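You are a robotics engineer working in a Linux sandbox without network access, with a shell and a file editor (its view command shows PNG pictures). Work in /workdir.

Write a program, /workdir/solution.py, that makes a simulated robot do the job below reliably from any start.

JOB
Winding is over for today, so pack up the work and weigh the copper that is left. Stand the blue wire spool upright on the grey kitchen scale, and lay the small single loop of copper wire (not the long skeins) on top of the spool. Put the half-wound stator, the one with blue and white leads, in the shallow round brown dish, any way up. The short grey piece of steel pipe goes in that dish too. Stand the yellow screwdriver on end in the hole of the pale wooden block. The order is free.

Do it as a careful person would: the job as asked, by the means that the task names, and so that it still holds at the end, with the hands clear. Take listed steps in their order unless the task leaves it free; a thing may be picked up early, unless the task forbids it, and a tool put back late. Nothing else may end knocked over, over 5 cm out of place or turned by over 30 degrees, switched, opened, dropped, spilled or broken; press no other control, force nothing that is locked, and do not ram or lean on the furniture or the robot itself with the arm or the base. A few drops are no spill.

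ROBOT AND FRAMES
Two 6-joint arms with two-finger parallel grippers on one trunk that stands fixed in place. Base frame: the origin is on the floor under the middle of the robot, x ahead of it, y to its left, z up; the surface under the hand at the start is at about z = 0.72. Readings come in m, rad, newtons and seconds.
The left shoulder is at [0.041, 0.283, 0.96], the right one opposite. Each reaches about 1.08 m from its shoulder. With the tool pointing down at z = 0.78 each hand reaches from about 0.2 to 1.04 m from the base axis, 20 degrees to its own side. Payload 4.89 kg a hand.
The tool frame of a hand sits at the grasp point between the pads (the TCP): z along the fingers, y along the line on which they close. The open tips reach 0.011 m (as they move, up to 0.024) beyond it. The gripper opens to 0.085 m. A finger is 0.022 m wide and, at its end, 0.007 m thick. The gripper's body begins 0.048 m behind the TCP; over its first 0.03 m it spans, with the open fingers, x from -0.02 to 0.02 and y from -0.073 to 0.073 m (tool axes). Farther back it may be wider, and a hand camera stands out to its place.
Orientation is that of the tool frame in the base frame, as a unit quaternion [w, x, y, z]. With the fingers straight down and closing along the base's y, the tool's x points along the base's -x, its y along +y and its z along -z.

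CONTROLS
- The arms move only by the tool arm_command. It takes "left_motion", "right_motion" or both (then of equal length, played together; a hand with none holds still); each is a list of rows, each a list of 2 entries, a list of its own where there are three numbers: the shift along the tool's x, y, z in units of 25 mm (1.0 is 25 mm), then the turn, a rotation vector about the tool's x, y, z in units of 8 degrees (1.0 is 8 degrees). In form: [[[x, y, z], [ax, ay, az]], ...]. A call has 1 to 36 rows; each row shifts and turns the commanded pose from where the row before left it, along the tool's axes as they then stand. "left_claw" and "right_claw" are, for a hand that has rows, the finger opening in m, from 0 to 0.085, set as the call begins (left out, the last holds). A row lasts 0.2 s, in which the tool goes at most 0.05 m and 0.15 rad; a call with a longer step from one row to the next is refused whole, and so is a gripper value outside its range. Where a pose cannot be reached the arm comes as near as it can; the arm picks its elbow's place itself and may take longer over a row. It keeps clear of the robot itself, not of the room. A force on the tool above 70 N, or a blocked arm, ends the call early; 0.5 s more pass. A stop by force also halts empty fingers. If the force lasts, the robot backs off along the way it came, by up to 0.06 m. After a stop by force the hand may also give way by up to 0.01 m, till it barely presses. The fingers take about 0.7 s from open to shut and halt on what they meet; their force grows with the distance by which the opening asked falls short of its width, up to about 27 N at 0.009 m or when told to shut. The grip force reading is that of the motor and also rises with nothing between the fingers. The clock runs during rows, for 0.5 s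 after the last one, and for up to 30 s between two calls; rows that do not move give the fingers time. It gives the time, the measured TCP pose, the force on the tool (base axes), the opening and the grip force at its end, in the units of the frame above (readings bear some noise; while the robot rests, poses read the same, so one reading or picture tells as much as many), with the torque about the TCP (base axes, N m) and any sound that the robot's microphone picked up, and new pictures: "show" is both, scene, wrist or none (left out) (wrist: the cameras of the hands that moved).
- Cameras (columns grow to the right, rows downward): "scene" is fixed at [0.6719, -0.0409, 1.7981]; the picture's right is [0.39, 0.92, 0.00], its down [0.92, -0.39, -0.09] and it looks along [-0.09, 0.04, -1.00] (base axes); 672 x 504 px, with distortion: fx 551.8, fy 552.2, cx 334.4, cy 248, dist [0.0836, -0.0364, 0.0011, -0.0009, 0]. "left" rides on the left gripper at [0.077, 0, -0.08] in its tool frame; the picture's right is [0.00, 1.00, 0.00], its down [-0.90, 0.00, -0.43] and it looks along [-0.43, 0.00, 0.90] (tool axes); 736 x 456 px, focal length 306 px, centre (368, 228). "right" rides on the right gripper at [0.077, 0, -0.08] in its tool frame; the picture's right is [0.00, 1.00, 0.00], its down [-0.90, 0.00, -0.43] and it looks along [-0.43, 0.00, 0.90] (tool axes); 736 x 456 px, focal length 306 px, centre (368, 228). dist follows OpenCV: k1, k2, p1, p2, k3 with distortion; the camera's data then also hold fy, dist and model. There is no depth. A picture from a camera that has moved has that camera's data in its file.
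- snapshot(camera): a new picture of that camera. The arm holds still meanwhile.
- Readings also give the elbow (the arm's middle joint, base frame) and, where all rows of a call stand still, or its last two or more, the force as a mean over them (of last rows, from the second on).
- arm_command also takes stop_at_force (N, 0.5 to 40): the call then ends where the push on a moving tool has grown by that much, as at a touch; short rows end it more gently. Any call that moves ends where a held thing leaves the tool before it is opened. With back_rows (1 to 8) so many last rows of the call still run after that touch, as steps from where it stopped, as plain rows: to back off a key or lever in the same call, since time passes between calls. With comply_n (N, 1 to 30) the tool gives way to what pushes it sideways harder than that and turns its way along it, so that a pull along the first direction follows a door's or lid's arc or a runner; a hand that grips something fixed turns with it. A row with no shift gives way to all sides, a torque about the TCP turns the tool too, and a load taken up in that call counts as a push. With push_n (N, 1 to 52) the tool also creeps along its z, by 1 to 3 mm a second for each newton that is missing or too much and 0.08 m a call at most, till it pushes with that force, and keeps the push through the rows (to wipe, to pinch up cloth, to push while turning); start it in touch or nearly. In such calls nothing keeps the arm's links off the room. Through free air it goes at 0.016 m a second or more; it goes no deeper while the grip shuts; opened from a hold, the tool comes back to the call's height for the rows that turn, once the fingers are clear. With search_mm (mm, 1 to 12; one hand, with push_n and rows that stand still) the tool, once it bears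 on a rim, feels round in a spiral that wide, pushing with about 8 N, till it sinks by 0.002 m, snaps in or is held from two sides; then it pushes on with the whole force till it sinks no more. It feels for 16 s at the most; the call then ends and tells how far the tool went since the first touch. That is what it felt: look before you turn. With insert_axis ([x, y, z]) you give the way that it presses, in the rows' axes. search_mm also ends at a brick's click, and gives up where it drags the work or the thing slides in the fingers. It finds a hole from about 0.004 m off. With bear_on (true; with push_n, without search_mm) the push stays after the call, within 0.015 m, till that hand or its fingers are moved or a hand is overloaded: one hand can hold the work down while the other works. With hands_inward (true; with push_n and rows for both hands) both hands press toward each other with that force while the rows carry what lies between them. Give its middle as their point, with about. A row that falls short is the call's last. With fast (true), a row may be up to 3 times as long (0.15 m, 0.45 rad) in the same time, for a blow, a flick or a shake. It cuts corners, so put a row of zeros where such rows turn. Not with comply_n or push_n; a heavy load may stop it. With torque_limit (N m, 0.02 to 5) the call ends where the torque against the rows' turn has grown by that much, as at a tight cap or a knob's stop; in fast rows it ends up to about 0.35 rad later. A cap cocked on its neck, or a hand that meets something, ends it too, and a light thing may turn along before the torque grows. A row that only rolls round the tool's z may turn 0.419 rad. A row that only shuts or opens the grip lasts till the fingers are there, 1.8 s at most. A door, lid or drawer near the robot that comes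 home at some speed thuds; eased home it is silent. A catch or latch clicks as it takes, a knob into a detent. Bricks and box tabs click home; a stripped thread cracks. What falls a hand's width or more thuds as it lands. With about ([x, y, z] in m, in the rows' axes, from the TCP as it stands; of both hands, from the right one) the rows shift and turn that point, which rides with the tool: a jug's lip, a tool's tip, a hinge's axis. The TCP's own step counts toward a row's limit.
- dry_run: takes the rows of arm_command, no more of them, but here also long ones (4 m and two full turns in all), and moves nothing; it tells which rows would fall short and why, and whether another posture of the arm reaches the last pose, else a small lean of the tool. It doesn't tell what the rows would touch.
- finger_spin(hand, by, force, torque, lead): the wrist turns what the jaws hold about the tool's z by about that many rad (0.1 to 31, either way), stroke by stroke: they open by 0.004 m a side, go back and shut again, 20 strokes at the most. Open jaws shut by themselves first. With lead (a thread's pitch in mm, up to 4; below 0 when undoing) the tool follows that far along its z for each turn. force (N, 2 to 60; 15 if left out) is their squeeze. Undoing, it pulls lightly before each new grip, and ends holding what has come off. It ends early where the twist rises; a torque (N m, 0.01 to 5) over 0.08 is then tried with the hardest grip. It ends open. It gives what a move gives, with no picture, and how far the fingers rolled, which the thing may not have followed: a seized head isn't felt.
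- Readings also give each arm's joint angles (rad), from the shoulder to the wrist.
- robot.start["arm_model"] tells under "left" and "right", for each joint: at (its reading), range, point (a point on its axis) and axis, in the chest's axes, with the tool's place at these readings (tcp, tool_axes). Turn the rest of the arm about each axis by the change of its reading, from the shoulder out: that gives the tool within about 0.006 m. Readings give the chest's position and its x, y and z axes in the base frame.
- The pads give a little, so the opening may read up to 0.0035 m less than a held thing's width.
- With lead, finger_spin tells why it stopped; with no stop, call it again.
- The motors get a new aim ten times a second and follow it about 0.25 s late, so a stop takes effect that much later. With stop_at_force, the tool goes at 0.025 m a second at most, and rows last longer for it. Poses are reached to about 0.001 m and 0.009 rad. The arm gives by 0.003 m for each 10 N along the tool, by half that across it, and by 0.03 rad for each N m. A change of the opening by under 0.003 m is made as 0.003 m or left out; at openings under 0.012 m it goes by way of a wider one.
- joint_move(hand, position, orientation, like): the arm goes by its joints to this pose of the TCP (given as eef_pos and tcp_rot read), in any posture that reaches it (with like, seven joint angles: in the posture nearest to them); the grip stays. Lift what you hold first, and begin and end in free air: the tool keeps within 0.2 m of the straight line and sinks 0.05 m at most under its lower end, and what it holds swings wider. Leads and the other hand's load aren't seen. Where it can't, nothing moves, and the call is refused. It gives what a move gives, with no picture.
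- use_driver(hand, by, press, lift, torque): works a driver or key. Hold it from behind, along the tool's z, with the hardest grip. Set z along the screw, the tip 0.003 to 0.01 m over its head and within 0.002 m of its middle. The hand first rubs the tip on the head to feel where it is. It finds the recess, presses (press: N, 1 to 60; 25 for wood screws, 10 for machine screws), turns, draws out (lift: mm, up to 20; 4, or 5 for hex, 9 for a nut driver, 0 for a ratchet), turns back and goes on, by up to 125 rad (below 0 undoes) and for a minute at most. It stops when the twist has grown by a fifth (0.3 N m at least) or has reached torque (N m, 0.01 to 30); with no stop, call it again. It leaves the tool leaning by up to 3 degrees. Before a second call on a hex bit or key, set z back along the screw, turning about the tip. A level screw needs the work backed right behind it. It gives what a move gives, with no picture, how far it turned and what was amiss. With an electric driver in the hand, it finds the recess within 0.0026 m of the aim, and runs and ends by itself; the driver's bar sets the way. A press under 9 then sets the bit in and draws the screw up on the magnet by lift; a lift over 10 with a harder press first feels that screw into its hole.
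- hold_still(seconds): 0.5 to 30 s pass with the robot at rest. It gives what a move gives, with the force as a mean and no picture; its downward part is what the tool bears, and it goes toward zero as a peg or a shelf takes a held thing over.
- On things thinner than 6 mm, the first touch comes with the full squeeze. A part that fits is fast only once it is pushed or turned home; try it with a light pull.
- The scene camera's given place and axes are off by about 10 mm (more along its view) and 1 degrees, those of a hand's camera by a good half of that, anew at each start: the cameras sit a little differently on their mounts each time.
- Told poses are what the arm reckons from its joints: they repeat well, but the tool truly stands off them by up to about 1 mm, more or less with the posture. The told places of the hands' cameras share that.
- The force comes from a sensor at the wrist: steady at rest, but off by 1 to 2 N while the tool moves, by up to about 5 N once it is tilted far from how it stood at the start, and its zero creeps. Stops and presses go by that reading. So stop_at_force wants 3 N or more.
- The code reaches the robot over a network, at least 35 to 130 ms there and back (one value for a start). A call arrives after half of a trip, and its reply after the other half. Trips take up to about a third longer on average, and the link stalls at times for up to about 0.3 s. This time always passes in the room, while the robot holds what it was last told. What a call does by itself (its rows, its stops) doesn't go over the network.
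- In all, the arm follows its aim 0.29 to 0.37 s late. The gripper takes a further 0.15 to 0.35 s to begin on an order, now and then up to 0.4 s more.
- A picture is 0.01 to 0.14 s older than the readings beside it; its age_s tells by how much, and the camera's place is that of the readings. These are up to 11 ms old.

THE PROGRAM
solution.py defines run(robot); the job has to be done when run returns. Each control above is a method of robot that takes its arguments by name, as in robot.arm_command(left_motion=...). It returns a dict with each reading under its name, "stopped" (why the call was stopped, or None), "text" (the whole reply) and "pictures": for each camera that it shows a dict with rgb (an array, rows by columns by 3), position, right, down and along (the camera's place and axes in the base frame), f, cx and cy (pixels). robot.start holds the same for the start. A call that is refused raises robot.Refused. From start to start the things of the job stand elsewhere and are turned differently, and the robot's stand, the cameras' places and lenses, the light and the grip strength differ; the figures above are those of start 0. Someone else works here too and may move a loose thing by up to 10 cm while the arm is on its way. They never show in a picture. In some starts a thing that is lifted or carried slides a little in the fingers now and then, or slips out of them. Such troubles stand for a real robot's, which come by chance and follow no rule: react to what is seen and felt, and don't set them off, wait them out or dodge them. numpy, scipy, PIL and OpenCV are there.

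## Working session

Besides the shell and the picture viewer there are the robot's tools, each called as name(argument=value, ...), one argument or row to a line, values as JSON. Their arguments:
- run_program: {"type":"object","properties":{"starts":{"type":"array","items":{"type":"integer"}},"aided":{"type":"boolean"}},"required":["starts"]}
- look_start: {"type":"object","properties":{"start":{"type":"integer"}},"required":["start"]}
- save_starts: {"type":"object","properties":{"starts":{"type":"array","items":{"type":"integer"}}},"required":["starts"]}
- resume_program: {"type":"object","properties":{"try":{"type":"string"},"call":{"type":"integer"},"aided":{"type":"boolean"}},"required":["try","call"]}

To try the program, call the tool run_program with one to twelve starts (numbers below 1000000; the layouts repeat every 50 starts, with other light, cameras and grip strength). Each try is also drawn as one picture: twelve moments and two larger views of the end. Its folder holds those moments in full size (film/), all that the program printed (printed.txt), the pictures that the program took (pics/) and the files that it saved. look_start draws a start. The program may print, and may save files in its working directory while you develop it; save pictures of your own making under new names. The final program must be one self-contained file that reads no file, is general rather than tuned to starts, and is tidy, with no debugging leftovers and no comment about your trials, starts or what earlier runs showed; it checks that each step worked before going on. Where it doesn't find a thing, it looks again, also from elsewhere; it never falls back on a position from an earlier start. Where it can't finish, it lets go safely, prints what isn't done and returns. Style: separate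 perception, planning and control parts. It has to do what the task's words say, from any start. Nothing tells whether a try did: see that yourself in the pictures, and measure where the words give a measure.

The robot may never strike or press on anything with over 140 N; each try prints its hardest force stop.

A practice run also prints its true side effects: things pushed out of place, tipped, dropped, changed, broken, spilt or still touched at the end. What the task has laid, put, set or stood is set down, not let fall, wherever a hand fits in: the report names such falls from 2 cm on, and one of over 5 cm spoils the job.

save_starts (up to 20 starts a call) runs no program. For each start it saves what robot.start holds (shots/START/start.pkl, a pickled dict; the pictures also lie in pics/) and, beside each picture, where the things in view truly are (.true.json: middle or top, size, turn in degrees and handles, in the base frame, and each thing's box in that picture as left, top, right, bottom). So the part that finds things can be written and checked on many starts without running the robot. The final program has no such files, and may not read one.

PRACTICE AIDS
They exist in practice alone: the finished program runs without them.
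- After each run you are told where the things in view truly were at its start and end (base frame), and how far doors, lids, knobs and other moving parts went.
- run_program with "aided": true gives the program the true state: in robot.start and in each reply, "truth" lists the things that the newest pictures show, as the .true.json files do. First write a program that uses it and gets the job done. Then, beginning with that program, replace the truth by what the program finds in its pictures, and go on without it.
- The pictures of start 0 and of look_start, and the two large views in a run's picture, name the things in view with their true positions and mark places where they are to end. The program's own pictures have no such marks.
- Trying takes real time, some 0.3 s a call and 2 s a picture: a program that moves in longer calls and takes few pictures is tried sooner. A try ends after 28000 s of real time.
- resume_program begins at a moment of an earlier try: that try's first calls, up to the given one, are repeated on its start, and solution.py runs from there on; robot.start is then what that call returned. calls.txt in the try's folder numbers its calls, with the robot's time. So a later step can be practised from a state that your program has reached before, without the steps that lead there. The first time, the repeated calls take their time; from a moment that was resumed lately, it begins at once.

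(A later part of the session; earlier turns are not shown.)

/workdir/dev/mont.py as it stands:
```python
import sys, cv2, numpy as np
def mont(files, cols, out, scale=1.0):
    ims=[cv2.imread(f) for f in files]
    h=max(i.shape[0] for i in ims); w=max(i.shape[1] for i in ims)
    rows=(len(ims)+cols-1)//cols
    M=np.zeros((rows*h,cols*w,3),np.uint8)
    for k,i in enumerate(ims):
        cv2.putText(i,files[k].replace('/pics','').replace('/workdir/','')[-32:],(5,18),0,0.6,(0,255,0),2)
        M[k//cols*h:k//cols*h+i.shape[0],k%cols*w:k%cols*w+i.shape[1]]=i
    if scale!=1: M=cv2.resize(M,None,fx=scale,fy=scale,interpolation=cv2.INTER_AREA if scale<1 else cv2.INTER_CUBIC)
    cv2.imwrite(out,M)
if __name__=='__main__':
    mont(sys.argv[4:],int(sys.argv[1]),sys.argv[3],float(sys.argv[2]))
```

```bash
cd /workdir && cat > dev/base.py <<'EOF'
import numpy as np, cv2, pickle, time, os
from scipy.spatial.transform import Rotation as Rot

def quat_to_mat(q):
    return Rot.from_quat([q[1], q[2], q[3], q[0]]).as_matrix()
def mat_to_quat(R):
    x, y, z, w = Rot.from_matrix(R).as_quat()
    return [float(w), float(x), float(y), float(z)]
DOWN = np.diag([-1.0, 1.0, -1.0])
def rot(axis, deg):
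    a = np.asarray(axis, float)
    return Rot.from_rotvec(a / np.linalg.norm(a) * np.radians(deg)).as_matrix()
def down(yaw=0, pitch=0):
    # pitch>0 : fingers lean outward (ahead)
    return rot([0,0,1], yaw) @ rot([0,1,0], -pitch) @ DOWN

class Arm:
    def __init__(s, robot, side, state):
        s.robot, s.side, s.state = robot, side, state
    @property
    def p(s): return np.array(s.state['r'][s.side + '_eef_pos'])
    @property
    def R(s): return quat_to_mat(s.state['r'][s.side + '_tcp_rot'])
    @property
    def F(s): return np.array(s.state['r'][s.side + '_force'])
    @property
    def w(s): return s.state['r'][s.side + '_width']
    def rows(s, p, R, step=0.04, turn=0.12, p0=None, R0=None):
        p0 = s.p if p0 is None else p0; R0 = s.R if R0 is None else R0
        rv = Rot.from_matrix(R0.T @ R).as_rotvec()
        n = max(1, int(np.ceil(max(np.linalg.norm(p - p0) / step, np.linalg.norm(rv) / turn))))
        out = []
        for k in range(n):
            Rk = R0 @ Rot.from_rotvec(rv * k / n).as_matrix()
            out.append([(Rk.T @ (p - p0) / n / 0.025).tolist(), (rv / n / np.radians(8)).tolist()])
        return out
    def cmd(s, rows, claw=None, **kw):
        a = {s.side + '_motion': rows}
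        if claw is not None: a[s.side + '_claw'] = float(claw)
        r = s.robot.arm_command(**a, **kw)
        s.state['r'] = r
        return r
    def move(s, p, R=None, claw=None, step=0.04, turn=0.12, **kw):
        p = np.asarray(p, float); R = s.R if R is None else R
        rows = s.rows(p, R, step, turn)
        while rows:
            r = s.cmd(rows[:36], claw, **kw); rows = rows[36:]
            if r['stopped']: print('  stopped:', r['stopped']); break
        return r
    def grip(s, w, n=5, **kw):
        return s.cmd([[[0,0,0],[0,0,0]]] * n, w, **kw)
    def snap(s, name=None):
        r = s.robot.snapshot(camera=s.side)
        pic = r['pictures'][s.side]
        if name: pickle.dump({'pic': pic, 'p': s.p, 'R': s.R, 'truth': r.get('truth')}, open(name + '.pkl', 'wb'))
        return r
    def look(s, target, dist, R, name=None):
        cam = np.array([0.077, 0, -0.08]); al = np.array([-0.4305, 0, 0.9026])
        p = np.asarray(target) - R @ (cam + al * dist)
        r = s.move(p, R)
        print(name, 'aim', p.round(4), 'got', s.p, 'rot err', np.degrees(np.linalg.norm(Rot.from_matrix(s.R.T @ R).as_rotvec())).round(2))
        return s.snap(name)
EOF
cat > dev/e1.py <<'EOF'
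def run(robot):
    print(os.getcwd(), os.path.exists('/workdir/dev'), [m for m in dir(robot) if not m.startswith('_')])
    st = {'r': robot.start}
    L, Rr = Arm(robot, 'left', st), Arm(robot, 'right', st)
    print(type(robot.start['truth']), str(robot.start['truth'])[:300])
    r = Rr.look([0.706, -0.068, 0.729], 0.2, down(0, -10), 'sd')
    print(r['text']); print(list(r.keys()))
    print(st['r']['text'])
    Rr.look([0.842, -0.119, 0.729], 0.18, down(0, -10), 'pipe')
    Rr.look([0.842, -0.119, 0.729], 0.2, down(0, 20), 'pipe2')
    Rr.look([0.82, 0.032, 0.778], 0.22, down(0, 20), 'stator')
    Rr.look([0.82, 0.032, 0.778], 0.25, down(70, 20), 'stator2')
    Rr.look([0.714, 0.066, 0.723], 0.2, down(0, -20), 'coil')
    Rr.look([0.45, -0.23, 0.75], 0.17, down(0, -25), 'block')
    Rr.look([0.45, -0.23, 0.75], 0.2, down(0, 20), 'block2')
    Rr.move([0.5, -0.35, 1.0], down())
    L.look([0.891, 0.254, 0.81], 0.2, down(0, -10), 'spool')
    L.look([0.891, 0.254, 0.77], 0.25, down(0, 35), 'spool2')
    L.look([0.43, 0.218, 0.738], 0.25, down(0, -20), 'scale')
    L.look([0.297, -0.033, 0.74], 0.25, down(-45, -10), 'dish')
EOF
cat dev/base.py dev/e1.py > solution.py
```

```text
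(no output)
```

run_program(
  starts=[0],
  aided=true,
)

```text
start 0: the program ran to its end; ended at 31 s after 25 calls; force stops 0; side effects: none; picture: runs/003_start0/film.png
truly, at the start (base frame, m): pipe drift middle [0.842, -0.119, 0.729], turned -9.0 degrees; ceiling fan cover middle [0.297, -0.033, 0.74], turned 2.0 degrees; blue wire spool middle [0.891, 0.254, 0.766], turned -86.0 degrees; kitchen scale pan top [0.43, 0.218, 0.738], turned 0.0 degrees; small copper coil middle [0.714, 0.066, 0.723]; half-wound stator middle [0.82, 0.032, 0.778], turned -91.0 degrees; taped screwdriver middle [0.706, -0.068, 0.729], turned 21.0 degrees; pale winding stand bore top [0.45, -0.23, 0.744], turned -90.0 degrees; pale winding stand middle [0.45, -0.23, 0.742], turned -90.0 degrees; kitchen scale tare button middle [0.485, 0.114, 0.739], slid to -0.0 (shut 0.0, open 0.002); pliers handle middle [0.756, -0.121, 0.73], turned to -0.0 degrees (shut 0.0, open 32.0); pliers middle [0.775, -0.136, 0.73], turned 38.0 degrees; kitchen scale middle [0.43, 0.2, 0.729], turned 0.0 degrees; thin copper skein middle [0.835, -0.224, 0.728]; thick copper skein middle [0.834, -0.206, 0.724]; thick copper skein middle [0.852, -0.231, 0.725]
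truly, at the end (base frame, m): pipe drift middle [0.842, -0.119, 0.729], turned -9.0 degrees; ceiling fan cover middle [0.297, -0.033, 0.74], turned 2.0 degrees; blue wire spool middle [0.891, 0.254, 0.766], turned -86.0 degrees; kitchen scale pan top [0.43, 0.218, 0.738], turned 0.0 degrees; small copper coil middle [0.714, 0.066, 0.723]; half-wound stator middle [0.82, 0.032, 0.778], turned -91.0 degrees; taped screwdriver middle [0.706, -0.068, 0.729], turned 21.0 degrees; pale winding stand bore top [0.45, -0.23, 0.744], turned -90.0 degrees; kitchen scale tare button middle [0.485, 0.114, 0.739], slid to -0.0 (shut 0.0, open 0.002); pale winding stand middle [0.45, -0.23, 0.742], turned -90.0 degrees; kitchen scale middle [0.43, 0.2, 0.729], turned 0.0 degrees; long screwdriver middle [0.77, -0.675, 0.73], turned -90.0 degrees; pliers middle [0.775, -0.136, 0.73], turned 38.0 degrees; pliers handle middle [0.756, -0.121, 0.73], turned to -0.0 degrees (shut 0.0, open 32.0)
truly, parts that move: kitchen scale tare button slides from 0 (shut) to 2 (open) mm: -0 at the start, -0 to -0 on the way, -0 at the end; pliers handle turns from 0 (shut) to 32 (open) degrees: -0 at the start, -0 to -0 on the way, -0 at the end; stator bearing turns from 0 (shut) to 360 (open) degrees: 0 at the start, 0 to 0 on the way, 0 at the end
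/workdir/runs/003_start0 True ['Refused', 'start']
<class 'list'> [{'name': 'pipe drift', 'centre': [0.842, -0.119, 0.729], 'size': [0.04, 0.017, 0.017], 'yaw': -9.0, 'tilt': 22, 'foot_top_z': [0.718, 0.741]}, {'name': 'ceiling fan cover', 'centre': [0.297, -0.033, 0.74], 'size': [0.202, 0.202, 0.04], 'yaw': 2.0, 'tilt': 0, 'foot_top_z': [0.72, 0.76]}, {'name': 'b
sd aim [ 0.7145 -0.068   0.8296] got [ 0.7146 -0.0676  0.8297] rot err 0.12
taken
['stopped', 'text', 'taken', 'truth', 'pictures']
clock: 2.3
left_eef_pos: [0.5552, 0.2158, 1.0743]
left_tcp_rot: [0.001, 0.0, 1.0, 0.0]
left_force: [-0.3, -0.4, 0.7]
left_ft_torque: [0.07, -0.04, 0.0]
left_width: 0.0851
left_finger_force: 0.2
left_joint angles: [0.138, 0.077, 0.0, 1.667, 1.744, 1.571, 0.138]
left_elbow: [0.091, 0.4091, 1.384]
right_eef_pos: [0.7146, -0.0676, 0.8297]
right_tcp_rot: [-0.087, 0.0, 0.996, -0.001]
right_force: [1.1, -0.3, -0.2]
right_ft_torque: [0.08, 0.17, 0.0]
right_width: 0.0851
right_finger_force: 0.0
right_joint angles: [0.297, 0.831, 0.0, 1.164, 1.827, 1.522, 0.293]
right_elbow: [0.3579, -0.3221, 1.2461]
right joints allow a turn about the tool's z of: [2.618, -3.316]
chest position: [-0.0002, -0.0002, 0.96]
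chest axes: [[1.0, 0.0001, 0.0002], [-0.0001, 1.0, 0.0], [-0.0002, 0.0, 1.0]]
pipe aim [ 0.8558 -0.119   0.8103] got [ 0.8555 -0.1195  0.8106] rot err 0.12
pipe2 aim [ 0.7991 -0.119   0.8203] got [ 0.7991 -0.1191  0.8196] rot err 0.18
stator aim [0.7628 0.032  0.8834] got [0.7623 0.0319 0.8833] rot err 0.36
stator2 aim [ 0.7931 -0.0419  0.9044] got [ 0.7937 -0.0413  0.9044] rot err 0.49
coil aim [0.7398 0.066  0.8206] got [0.7412 0.0654 0.8201] rot err 0.6
block aim [ 0.4845 -0.23    0.8149] got [ 0.4844 -0.2299  0.8164] rot err 0.21
block2 aim [ 0.4071 -0.23    0.8413] got [ 0.4077 -0.2306  0.8417] rot err 0.32
spool aim [0.8995 0.254  0.9106] got [0.8994 0.254  0.9112] rot err 0.12
spool2 aim [0.7824 0.254  0.8717] got [0.7822 0.254  0.8708] rot err 0.41
scale aim [0.451  0.218  0.8853] got [0.4511 0.2194 0.8861] rot err 0.32
dish aim [ 0.2936 -0.0296  0.8888] got [ 0.2925 -0.0292  0.8895] rot err 0.31
```

```bash
cd /workdir && ls runs/003_start0 runs/003_start0/pics && cat runs/003_start0/calls.txt | head -8 && python3 dev/mont.py 2 1.3 /tmp/m.png runs/003_start0/pics/*_right.png 2>&1; ls runs/003_start0/pics/*right.png
```

```text
runs/003_start0:
block.pkl
block2.pkl
calls.txt
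coil.pkl
dish.pkl
film
film.png
pics
pipe.pkl
pipe2.pkl
printed.txt
scale.pkl
sd.pkl
solution.py
spool.pkl
spool2.pkl
stator.pkl
stator2.pkl

runs/003_start0/pics:
000_left.json
000_left.png
000_right.json
000_right.png
000_scene.json
000_scene.png
002_right.json
002_right.png
004_right.json
004_right.png
007_right.json
007_right.png
009_right.json
009_right.png
011_right.json
011_right.png
014_right.json
014_right.png
017_right.json
017_right.png
019_right.json
019_right.png
023_left.json
023_left.png
025_left.json
025_left.png
027_left.json
027_left.png
030_left.json
030_left.png
1 2.3 s arm_command
2 2.4 s snapshot
3 3.9 s arm_command
4 3.9 s snapshot
5 5.6 s arm_command
6 5.7 s snapshot
7 7.6 s arm_command
8 7.7 s snapshot
runs/003_start0/pics/000_right.png
runs/003_start0/pics/002_right.png
runs/003_start0/pics/004_right.png
runs/003_start0/pics/007_right.png
runs/003_start0/pics/009_right.png
runs/003_start0/pics/011_right.png
runs/003_start0/pics/014_right.png
runs/003_start0/pics/017_right.png
runs/003_start0/pics/019_right.png
```

```bash
cd /workdir && P=runs/003_start0/pics; python3 dev/mont.py 2 1.3 /tmp/m.png $P/002_right.png $P/004_right.png $P/009_right.png $P/011_right.png; python3 dev/mont.py 2 1.3 /tmp/m2.png $P/017_right.png $P/019_right.png $P/023_left.png $P/025_left.png $P/027_left.png $P/030_left.png
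```

```text
(no output)
```

View /tmp/m.png

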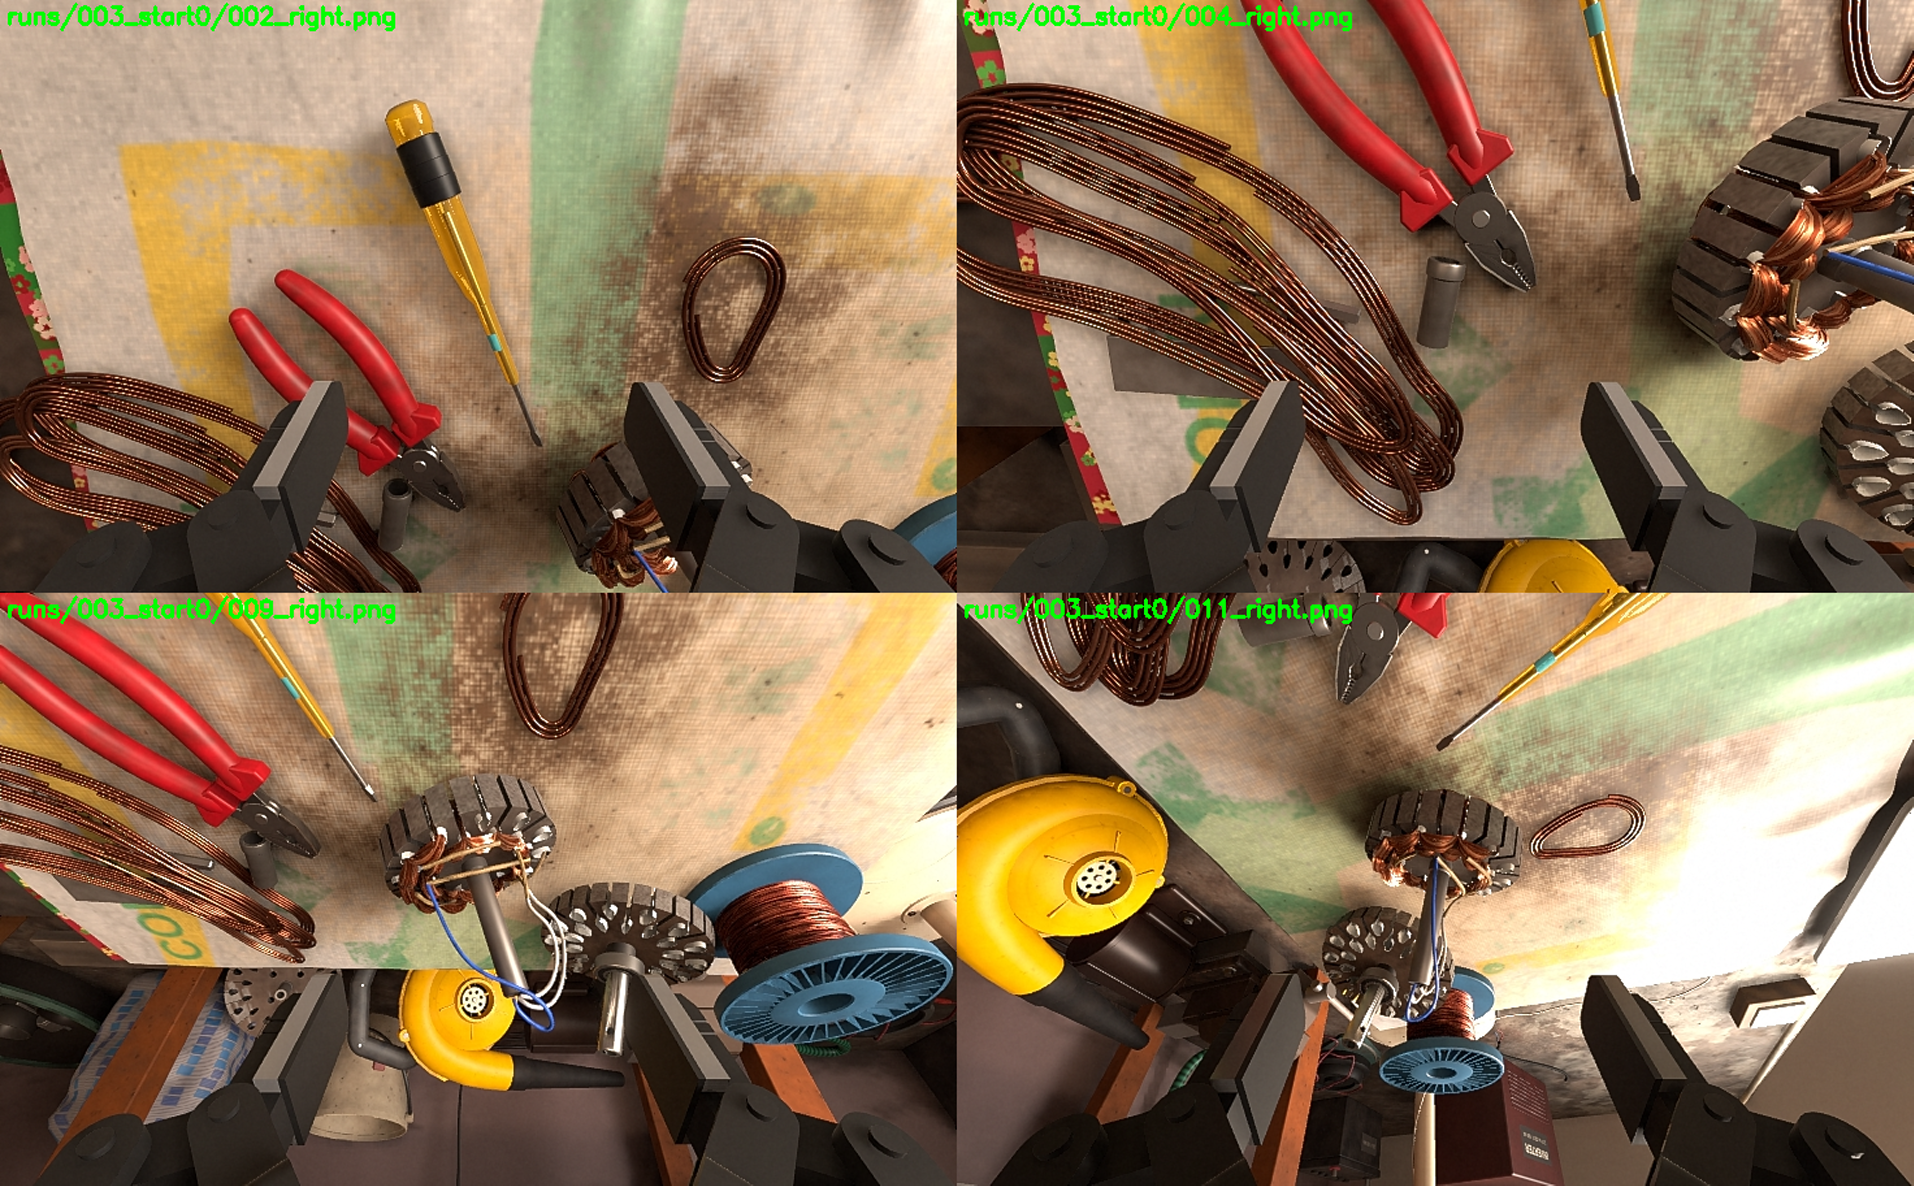

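View /tmp/m2.png

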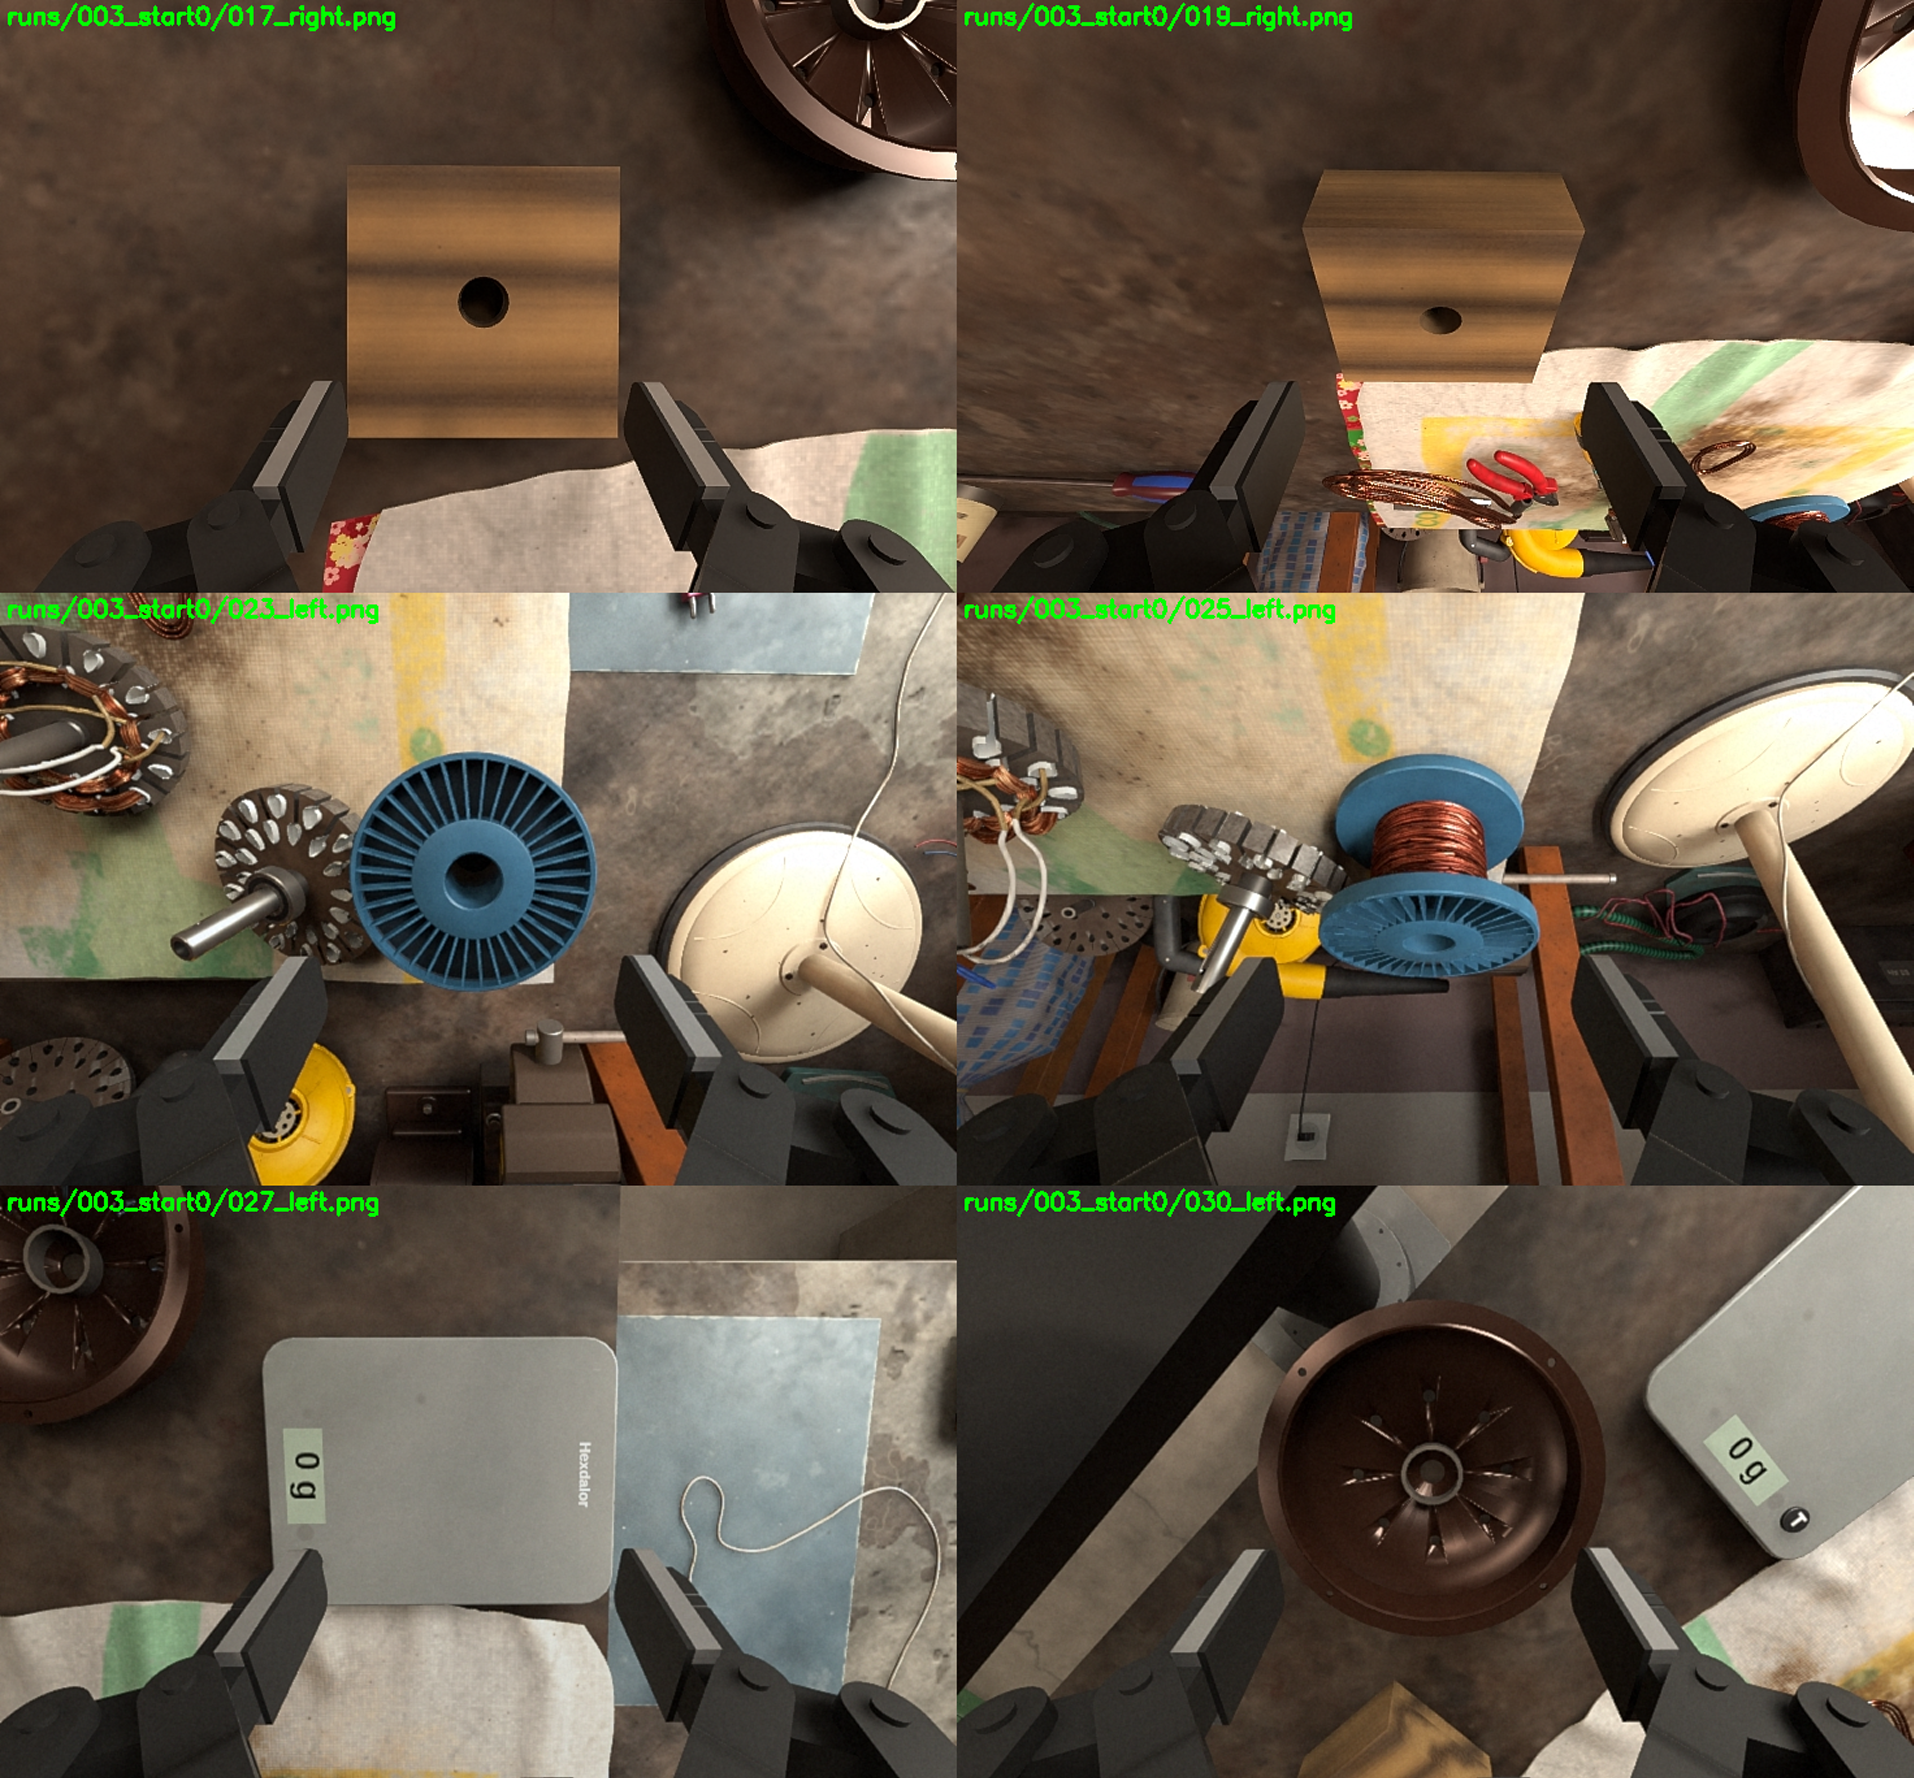

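```bash
cd /workdir && python3 - <<'EOF'
import pickle,numpy as np
for s in range(30):
    st=pickle.load(open(f'shots/{s}/start.pkl','rb'))
    print(s,[ (c,st['pictures'][c]['f'],st['pictures'][c]['cx'],st['pictures'][c]['cy'],'dist' in st['pictures'][c]) for c in ('left','right')], st['left_eef_pos'],st['right_eef_pos'],st['left_tcp_rot']) if s<8 else None
EOF
cat > dev/cal0.py <<'EOF'
import pickle,numpy as np,cv2,glob,sys,itertools
from scipy.spatial.transform import Rotation as Rot
from scipy.optimize import least_squares
class Cam:
    def __init__(s,pic,d=np.zeros(7)):
        s.pic=pic; s.rgb=pic['rgb']
        R=np.stack([pic['right'],pic['down'],pic['along']],1); R=Rot.from_matrix(R).as_matrix()
        s.p=pic['position']+R@d[3:6]; s.R=R@Rot.from_rotvec(d[:3]).as_matrix()
        s.f=pic['f']*(1+d[6]); s.c=np.array([pic['cx'],pic['cy']])-0.5
    def proj(s,X):
        q=(np.asarray(X)-s.p)@s.R
        return q[...,:2]/q[...,2:]*s.f+s.c
    def ray(s,uv):
        uv=np.asarray(uv,float)
        d=np.concatenate([(uv-s.c)/s.f,np.ones(uv.shape[:-1]+(1,))],-1)@s.R.T
        return d/np.linalg.norm(d,axis=-1,keepdims=True)
    def plane(s,uv,z):
        d=s.ray(uv); return s.p+d*((z-s.p[2])/d[...,2:])
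    def ortho(s,c,z,half,res):
        n=int(round(2*half/res)); g=(np.arange(n)-(n-1)/2)*res
        X=np.stack(np.broadcast_arrays(c[0]+g[:,None],c[1]+g[None,:],z),-1)
        uv=s.proj(X).astype(np.float32)
        return cv2.remap(s.rgb,uv[...,0],uv[...,1],cv2.INTER_CUBIC),X,uv
def load(d,n): return pickle.load(open(f'{d}/{n}.pkl','rb'))['pic']
def calib(pics):
    feats=[]
    sift=cv2.SIFT_create(4000,contrastThreshold=0.01)
    for p in pics:
        c=Cam(p); ctr=c.plane([368,160],0.72)
        o,X,uv=c.ortho(ctr,0.72,0.25,0.0008)
        m=((uv[...,0]>8)&(uv[...,0]<728)&(uv[...,1]>8)&(uv[...,1]<275)).astype(np.uint8)
        k,de=sift.detectAndCompute(cv2.cvtColor(o,cv2.COLOR_RGB2GRAY),m)
        pt=np.array([q.pt for q in k]); W=np.c_[X[0,0,0]+pt[:,1]*0.0008,X[0,0,1]+pt[:,0]*0.0008,np.full(len(pt),0.72)]
        feats.append((W,c.proj(W),de))
    M=[]
    for i,j in itertools.combinations(range(len(pics)),2):
        mm=cv2.BFMatcher().knnMatch(feats[i][2],feats[j][2],k=2)
        g=[(a.queryIdx,a.trainIdx) for a,b in mm if a.distance<0.7*b.distance and np.linalg.norm(feats[i][0][a.queryIdx]-feats[j][0][a.trainIdx])<0.03]
        if len(g)>5:
            g=np.array(g); M.append((i,j,feats[i][1][g[:,0]],feats[j][1][g[:,1]])); print(i,j,len(g),end=' | ')
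    def res(x):
        C=[Cam(p,x[:7]) for p in pics]
        return np.concatenate([(C[i].plane(a,x[7])-C[j].plane(b,x[7]))[:,:2].ravel() for i,j,a,b in M]+[x[:7]/np.array([.01]*3+[.006]*3+[.01])*3e-4])/3e-4
    x=np.r_[np.zeros(7),0.72]
    for fs in (10,1):
        r=least_squares(res,x,loss='cauchy',f_scale=fs,x_scale=0.01); x=r.x
    print('\n',np.degrees(x[:3]).round(2),(x[3:6]*1e3).round(2),x[6:].round(4),'med',np.median(abs(r.fun))*0.3)
    return x
if __name__=='__main__':
    d='runs/003_start0'
    x=calib([load(d,n) for n in ['sd','pipe','pipe2','stator','stator2','coil','block','block2']]); np.save('/tmp/calR0.npy',x)
    x=calib([load(d,n) for n in ['spool','spool2','scale','dish']])
EOF
python3 dev/cal0.py
```

```text
0 [('left', 306.4, 368.0, 228.0, False), ('right', 306.4, 368.0, 228.0, False)] [0.5555, 0.2158, 1.0741] [0.5738, -0.2715, 1.0028] [0.0, 0.0, 1.0, 0.0]
1 [('left', 306.4, 368.0, 228.0, False), ('right', 306.4, 368.0, 228.0, False)] [0.5955, 0.3315, 0.9884] [0.5815, -0.1556, 1.0309] [0.0, 0.001, 1.0, -0.001]
2 [('left', 306.4, 368.0, 228.0, False), ('right', 306.4, 368.0, 228.0, False)] [0.5574, 0.3349, 1.0461] [0.5243, -0.1975, 1.0754] [0.0, 0.0, 1.0, 0.0]
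3 [('left', 306.4, 368.0, 228.0, False), ('right', 306.4, 368.0, 228.0, False)] [0.5276, 0.189, 1.0086] [0.5399, -0.1489, 1.0901] [0.0, 0.0, 1.0, 0.0]
4 [('left', 306.4, 368.0, 228.0, False), ('right', 306.4, 368.0, 228.0, False)] [0.5415, 0.3113, 1.0874] [0.5422, -0.1406, 0.985] [0.0, 0.001, 1.0, 0.0]
5 [('left', 306.4, 368.0, 228.0, False), ('right', 306.4, 368.0, 228.0, False)] [0.6607, 0.1826, 1.006] [0.6482, -0.2436, 0.9946] [0.0, 0.0, 1.0, 0.0]
6 [('left', 306.4, 368.0, 228.0, False), ('right', 306.4, 368.0, 228.0, False)] [0.51, 0.2319, 1.0729] [0.54, -0.1492, 1.0622] [0.0, 0.0, 1.0, 0.0]
7 [('left', 306.4, 368.0, 228.0, False), ('right', 306.4, 368.0, 228.0, False)] [0.7091, 0.2773, 0.9966] [0.51, -0.2324, 1.0614] [0.001, 0.0, 1.0, 0.0]
0 1 21 | 0 2 14 | 0 3 74 | 0 4 108 | 0 5 340 | 1 2 116 | 1 3 63 | 1 4 88 | 1 5 13 | 2 3 90 | 2 4 79 | 2 5 16 | 3 4 182 | 3 5 123 | 4 5 113 | 6 7 11 | 
 [-0.59  0.54 -0.28] [-4.47 -3.39 -4.53] [-0.0024  0.7216] med 0.24207825047699308
0 1 92 | 2 3 16 | 
 [0.11 0.15 0.14] [-0.23  1.21 12.67] [0.008  0.7225] med 0.14492584027070432
```

```bash
cd /workdir && cat > dev/meas.py <<'EOF'
import sys; sys.path.insert(0,'dev')
from cal0 import *
x=np.load('/tmp/calR0.npy'); d='runs/003_start0'
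def grid(o,c,half,res,step=0.01):
    o=o.copy(); n=o.shape[0]
    for k in np.arange(np.ceil((c[0]-half)/step),(c[0]+half)/step):
        r=int(round((k*step-c[0])/res+(n-1)/2)); cv2.line(o,(0,r),(8,r),(0,255,255),1)
        if k%2==0: cv2.putText(o,'%d'%round(k*step*1000),(9,r+4),0,0.35,(0,0,255),1)
    for k in np.arange(np.ceil((c[1]-half)/step),(c[1]+half)/step):
        r=int(round((k*step-c[1])/res+(n-1)/2)); cv2.line(o,(r,0),(r,8),(0,255,255),1)
        if k%2==0: cv2.putText(o,'%d'%round(k*step*1000),(r-10,20),0,0.35,(0,0,255),1)
    return o
ims=[]
for n,c,z,half in [('sd',[0.706,-0.068],0.729,0.11),('pipe',[0.842,-0.119],0.729,0.055),('coil',[0.714,0.066],0.724,0.055)]:
    res=half/320
    o,_,_=Cam(load(d,n),x[:7]).ortho(c,z,half,res); ims.append(grid(o,c,half,res))
cv2.imwrite('/tmp/m.png',np.hstack(ims)[...,::-1])
ims=[]
for n,b in [('stator',(270,120,490,360)),('stator2',(260,130,480,370))]:
    im=load(d,n)['rgb'][b[1]:b[3],b[0]:b[2]]
    ims.append(cv2.resize(im,None,fx=4,fy=4,interpolation=cv2.INTER_CUBIC))
cv2.imwrite('/tmp/m2.png',np.hstack(ims)[...,::-1])
EOF
python3 dev/meas.py
```

```text
(no output)
```

View /tmp/m.png

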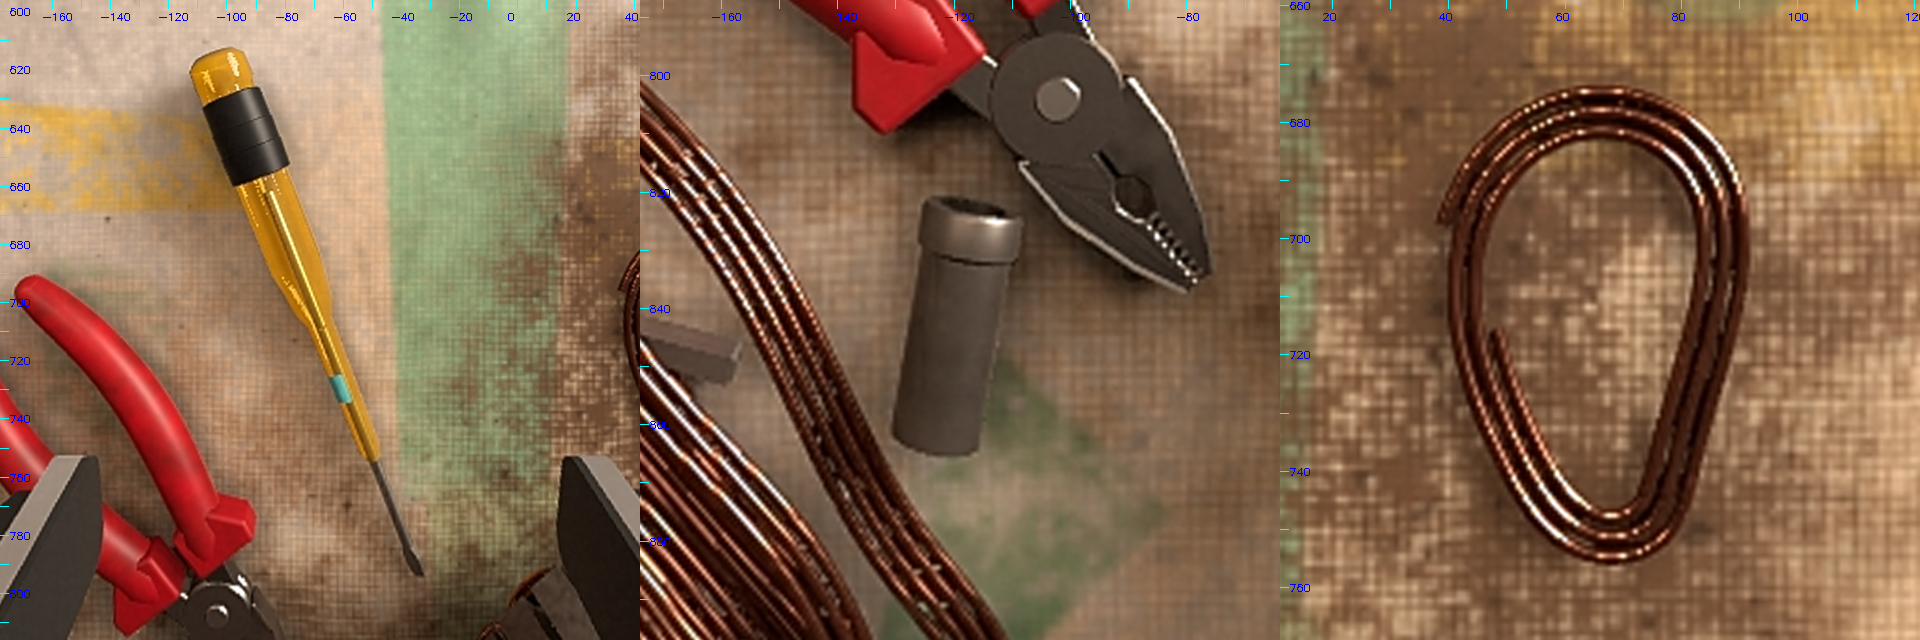

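View /tmp/m2.png

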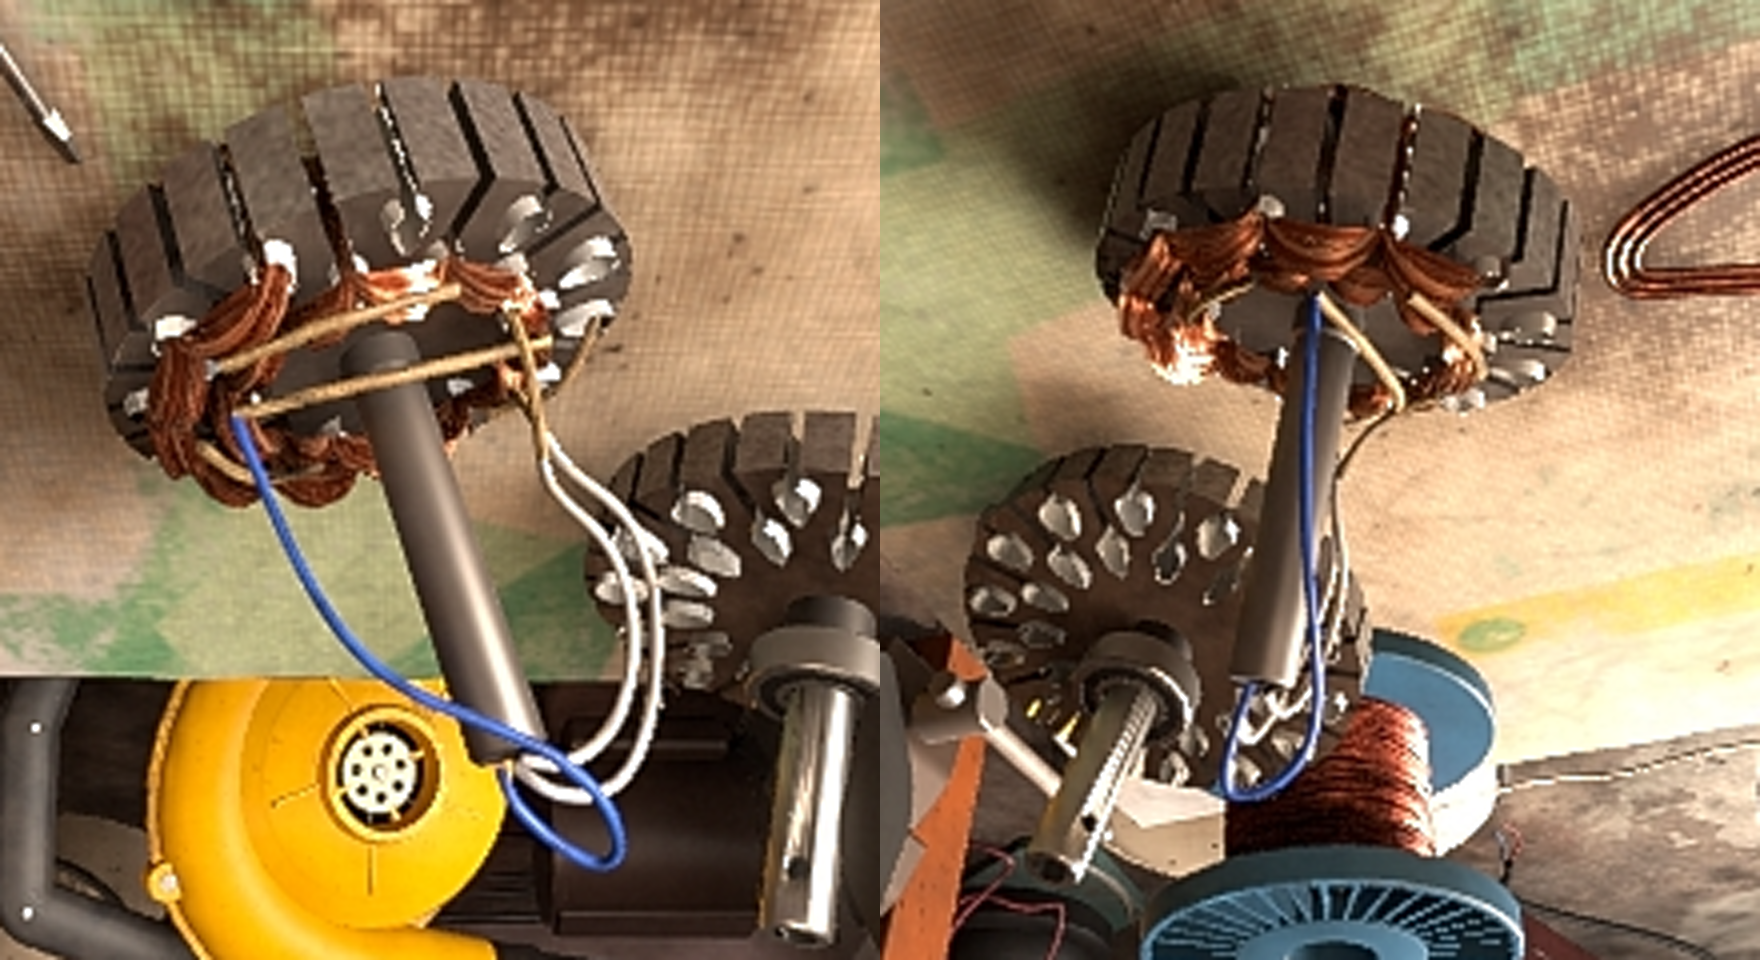

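```bash
cd /workdir && cat > dev/meas2.py <<'EOF'
import sys; sys.path.insert(0,'dev')
from cal0 import *
np.set_printoptions(precision=4,suppress=True)
x=np.load('/tmp/calR0.npy'); d='runs/003_start0'
A=Cam(load(d,'stator'),x[:7]);B=Cam(load(d,'stator2'),x[:7])
def tri(cs,uvs):
    M=np.zeros((3,3));b=np.zeros(3)
    for c,u in zip(cs,uvs):
        r=c.ray(u);P=np.eye(3)-np.outer(r,r);M+=P;b+=P@c.p
    X=np.linalg.solve(M,b);return X,[np.linalg.norm(c.proj(X)-u).round(2) for c,u in zip(cs,uvs)]
a=lambda u,v:np.array([270+(u+.5)/4-.5,120+(v+.5)/4-.5]); b=lambda u,v:np.array([260+(u-880+.5)/4-.5,130+(v+.5)/4-.5])
P={}
for n,p,q in [('base',(378,345),(1325,315)),('top',(510,748),(1264,682)),('blue root',(240,418),(1316,297)),('blue apex',(610,865),(1240,800))]:
    P[n]=tri([A,B],[a(*p),b(*q)]); print(n,P[n])
ax=P['top'][0]-P['base'][0]; print(ax/np.linalg.norm(ax),np.linalg.norm(ax),np.degrees(np.arccos(ax[2]/np.linalg.norm(ax))))
C=Cam(load(d,'block'),x[:7])
print('bore',C.plane([[458/1.3,302/1.3],[509/1.3,302/1.3]],0.765), C.plane([[347/1.3,166/1.3],[619/1.3,437/1.3]],0.765))
C=Cam(load(d,'spool'))
print('spool',C.plane(np.array([[351,870-593],[596,872-593],[443,880-593],[503,880-593],[413,878-593],[534,878-593]])/1.3,0.81))
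C=Cam(load(d,'dish'))
for z in (0.74,0.76):
  q=C.plane((np.array([[1257,1470],[1606,1470],[1283,1470],[1582,1470],[1401,1473],[1463,1473],[1407,1473],[1457,1473],[1421,1470],[1444,1470]])-[957,1186])/1.3,z)
  print(z,np.linalg.norm(q[::2]-q[1::2],axis=1))
EOF
python3 dev/meas2.py; python3 -c "
import cv2,numpy as np
P='runs/003_start0/pics/'
a=cv2.imread(P+'027_left.png')[0:190,0:190]; b=cv2.imread(P+'030_left.png')[120:310,270:460]; c=cv2.imread(P+'017_right.png')[0:190,546:736]
g=lambda i:(255*(cv2.resize(i,None,fx=3,fy=3,interpolation=cv2.INTER_CUBIC)/255.)**0.55).astype('uint8')
cv2.imwrite('/tmp/m.png',np.hstack([g(a),g(b),g(c)]))"
```

```text
base (array([0.8152, 0.0272, 0.7588]), [np.float64(0.96), np.float64(0.86)])
top (array([0.8367, 0.0491, 0.832 ]), [np.float64(0.31), np.float64(0.27)])
blue root (array([0.8097, 0.0027, 0.7826]), [np.float64(0.6), np.float64(0.56)])
blue apex (array([0.8475, 0.0651, 0.8467]), [np.float64(0.13), np.float64(0.1)])
[0.2702 0.2758 0.9225] 0.07933848068535389 22.71218481968434
bore [[ 0.4498 -0.2406  0.765 ]
 [ 0.4497 -0.2199  0.765 ]] [[ 0.3952 -0.2854  0.765 ]
 [ 0.5048 -0.1746  0.765 ]]
spool [[0.8804 0.1919 0.81  ]
 [0.8816 0.313  0.81  ]
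 [0.8856 0.2372 0.81  ]
 [0.8856 0.267  0.81  ]
 [0.8845 0.2223 0.81  ]
 [0.8846 0.2824 0.81  ]]
0.74 [0.2179 0.1867 0.0388 0.0313 0.0144]
0.76 [0.1999 0.1713 0.0356 0.0287 0.0132]
```

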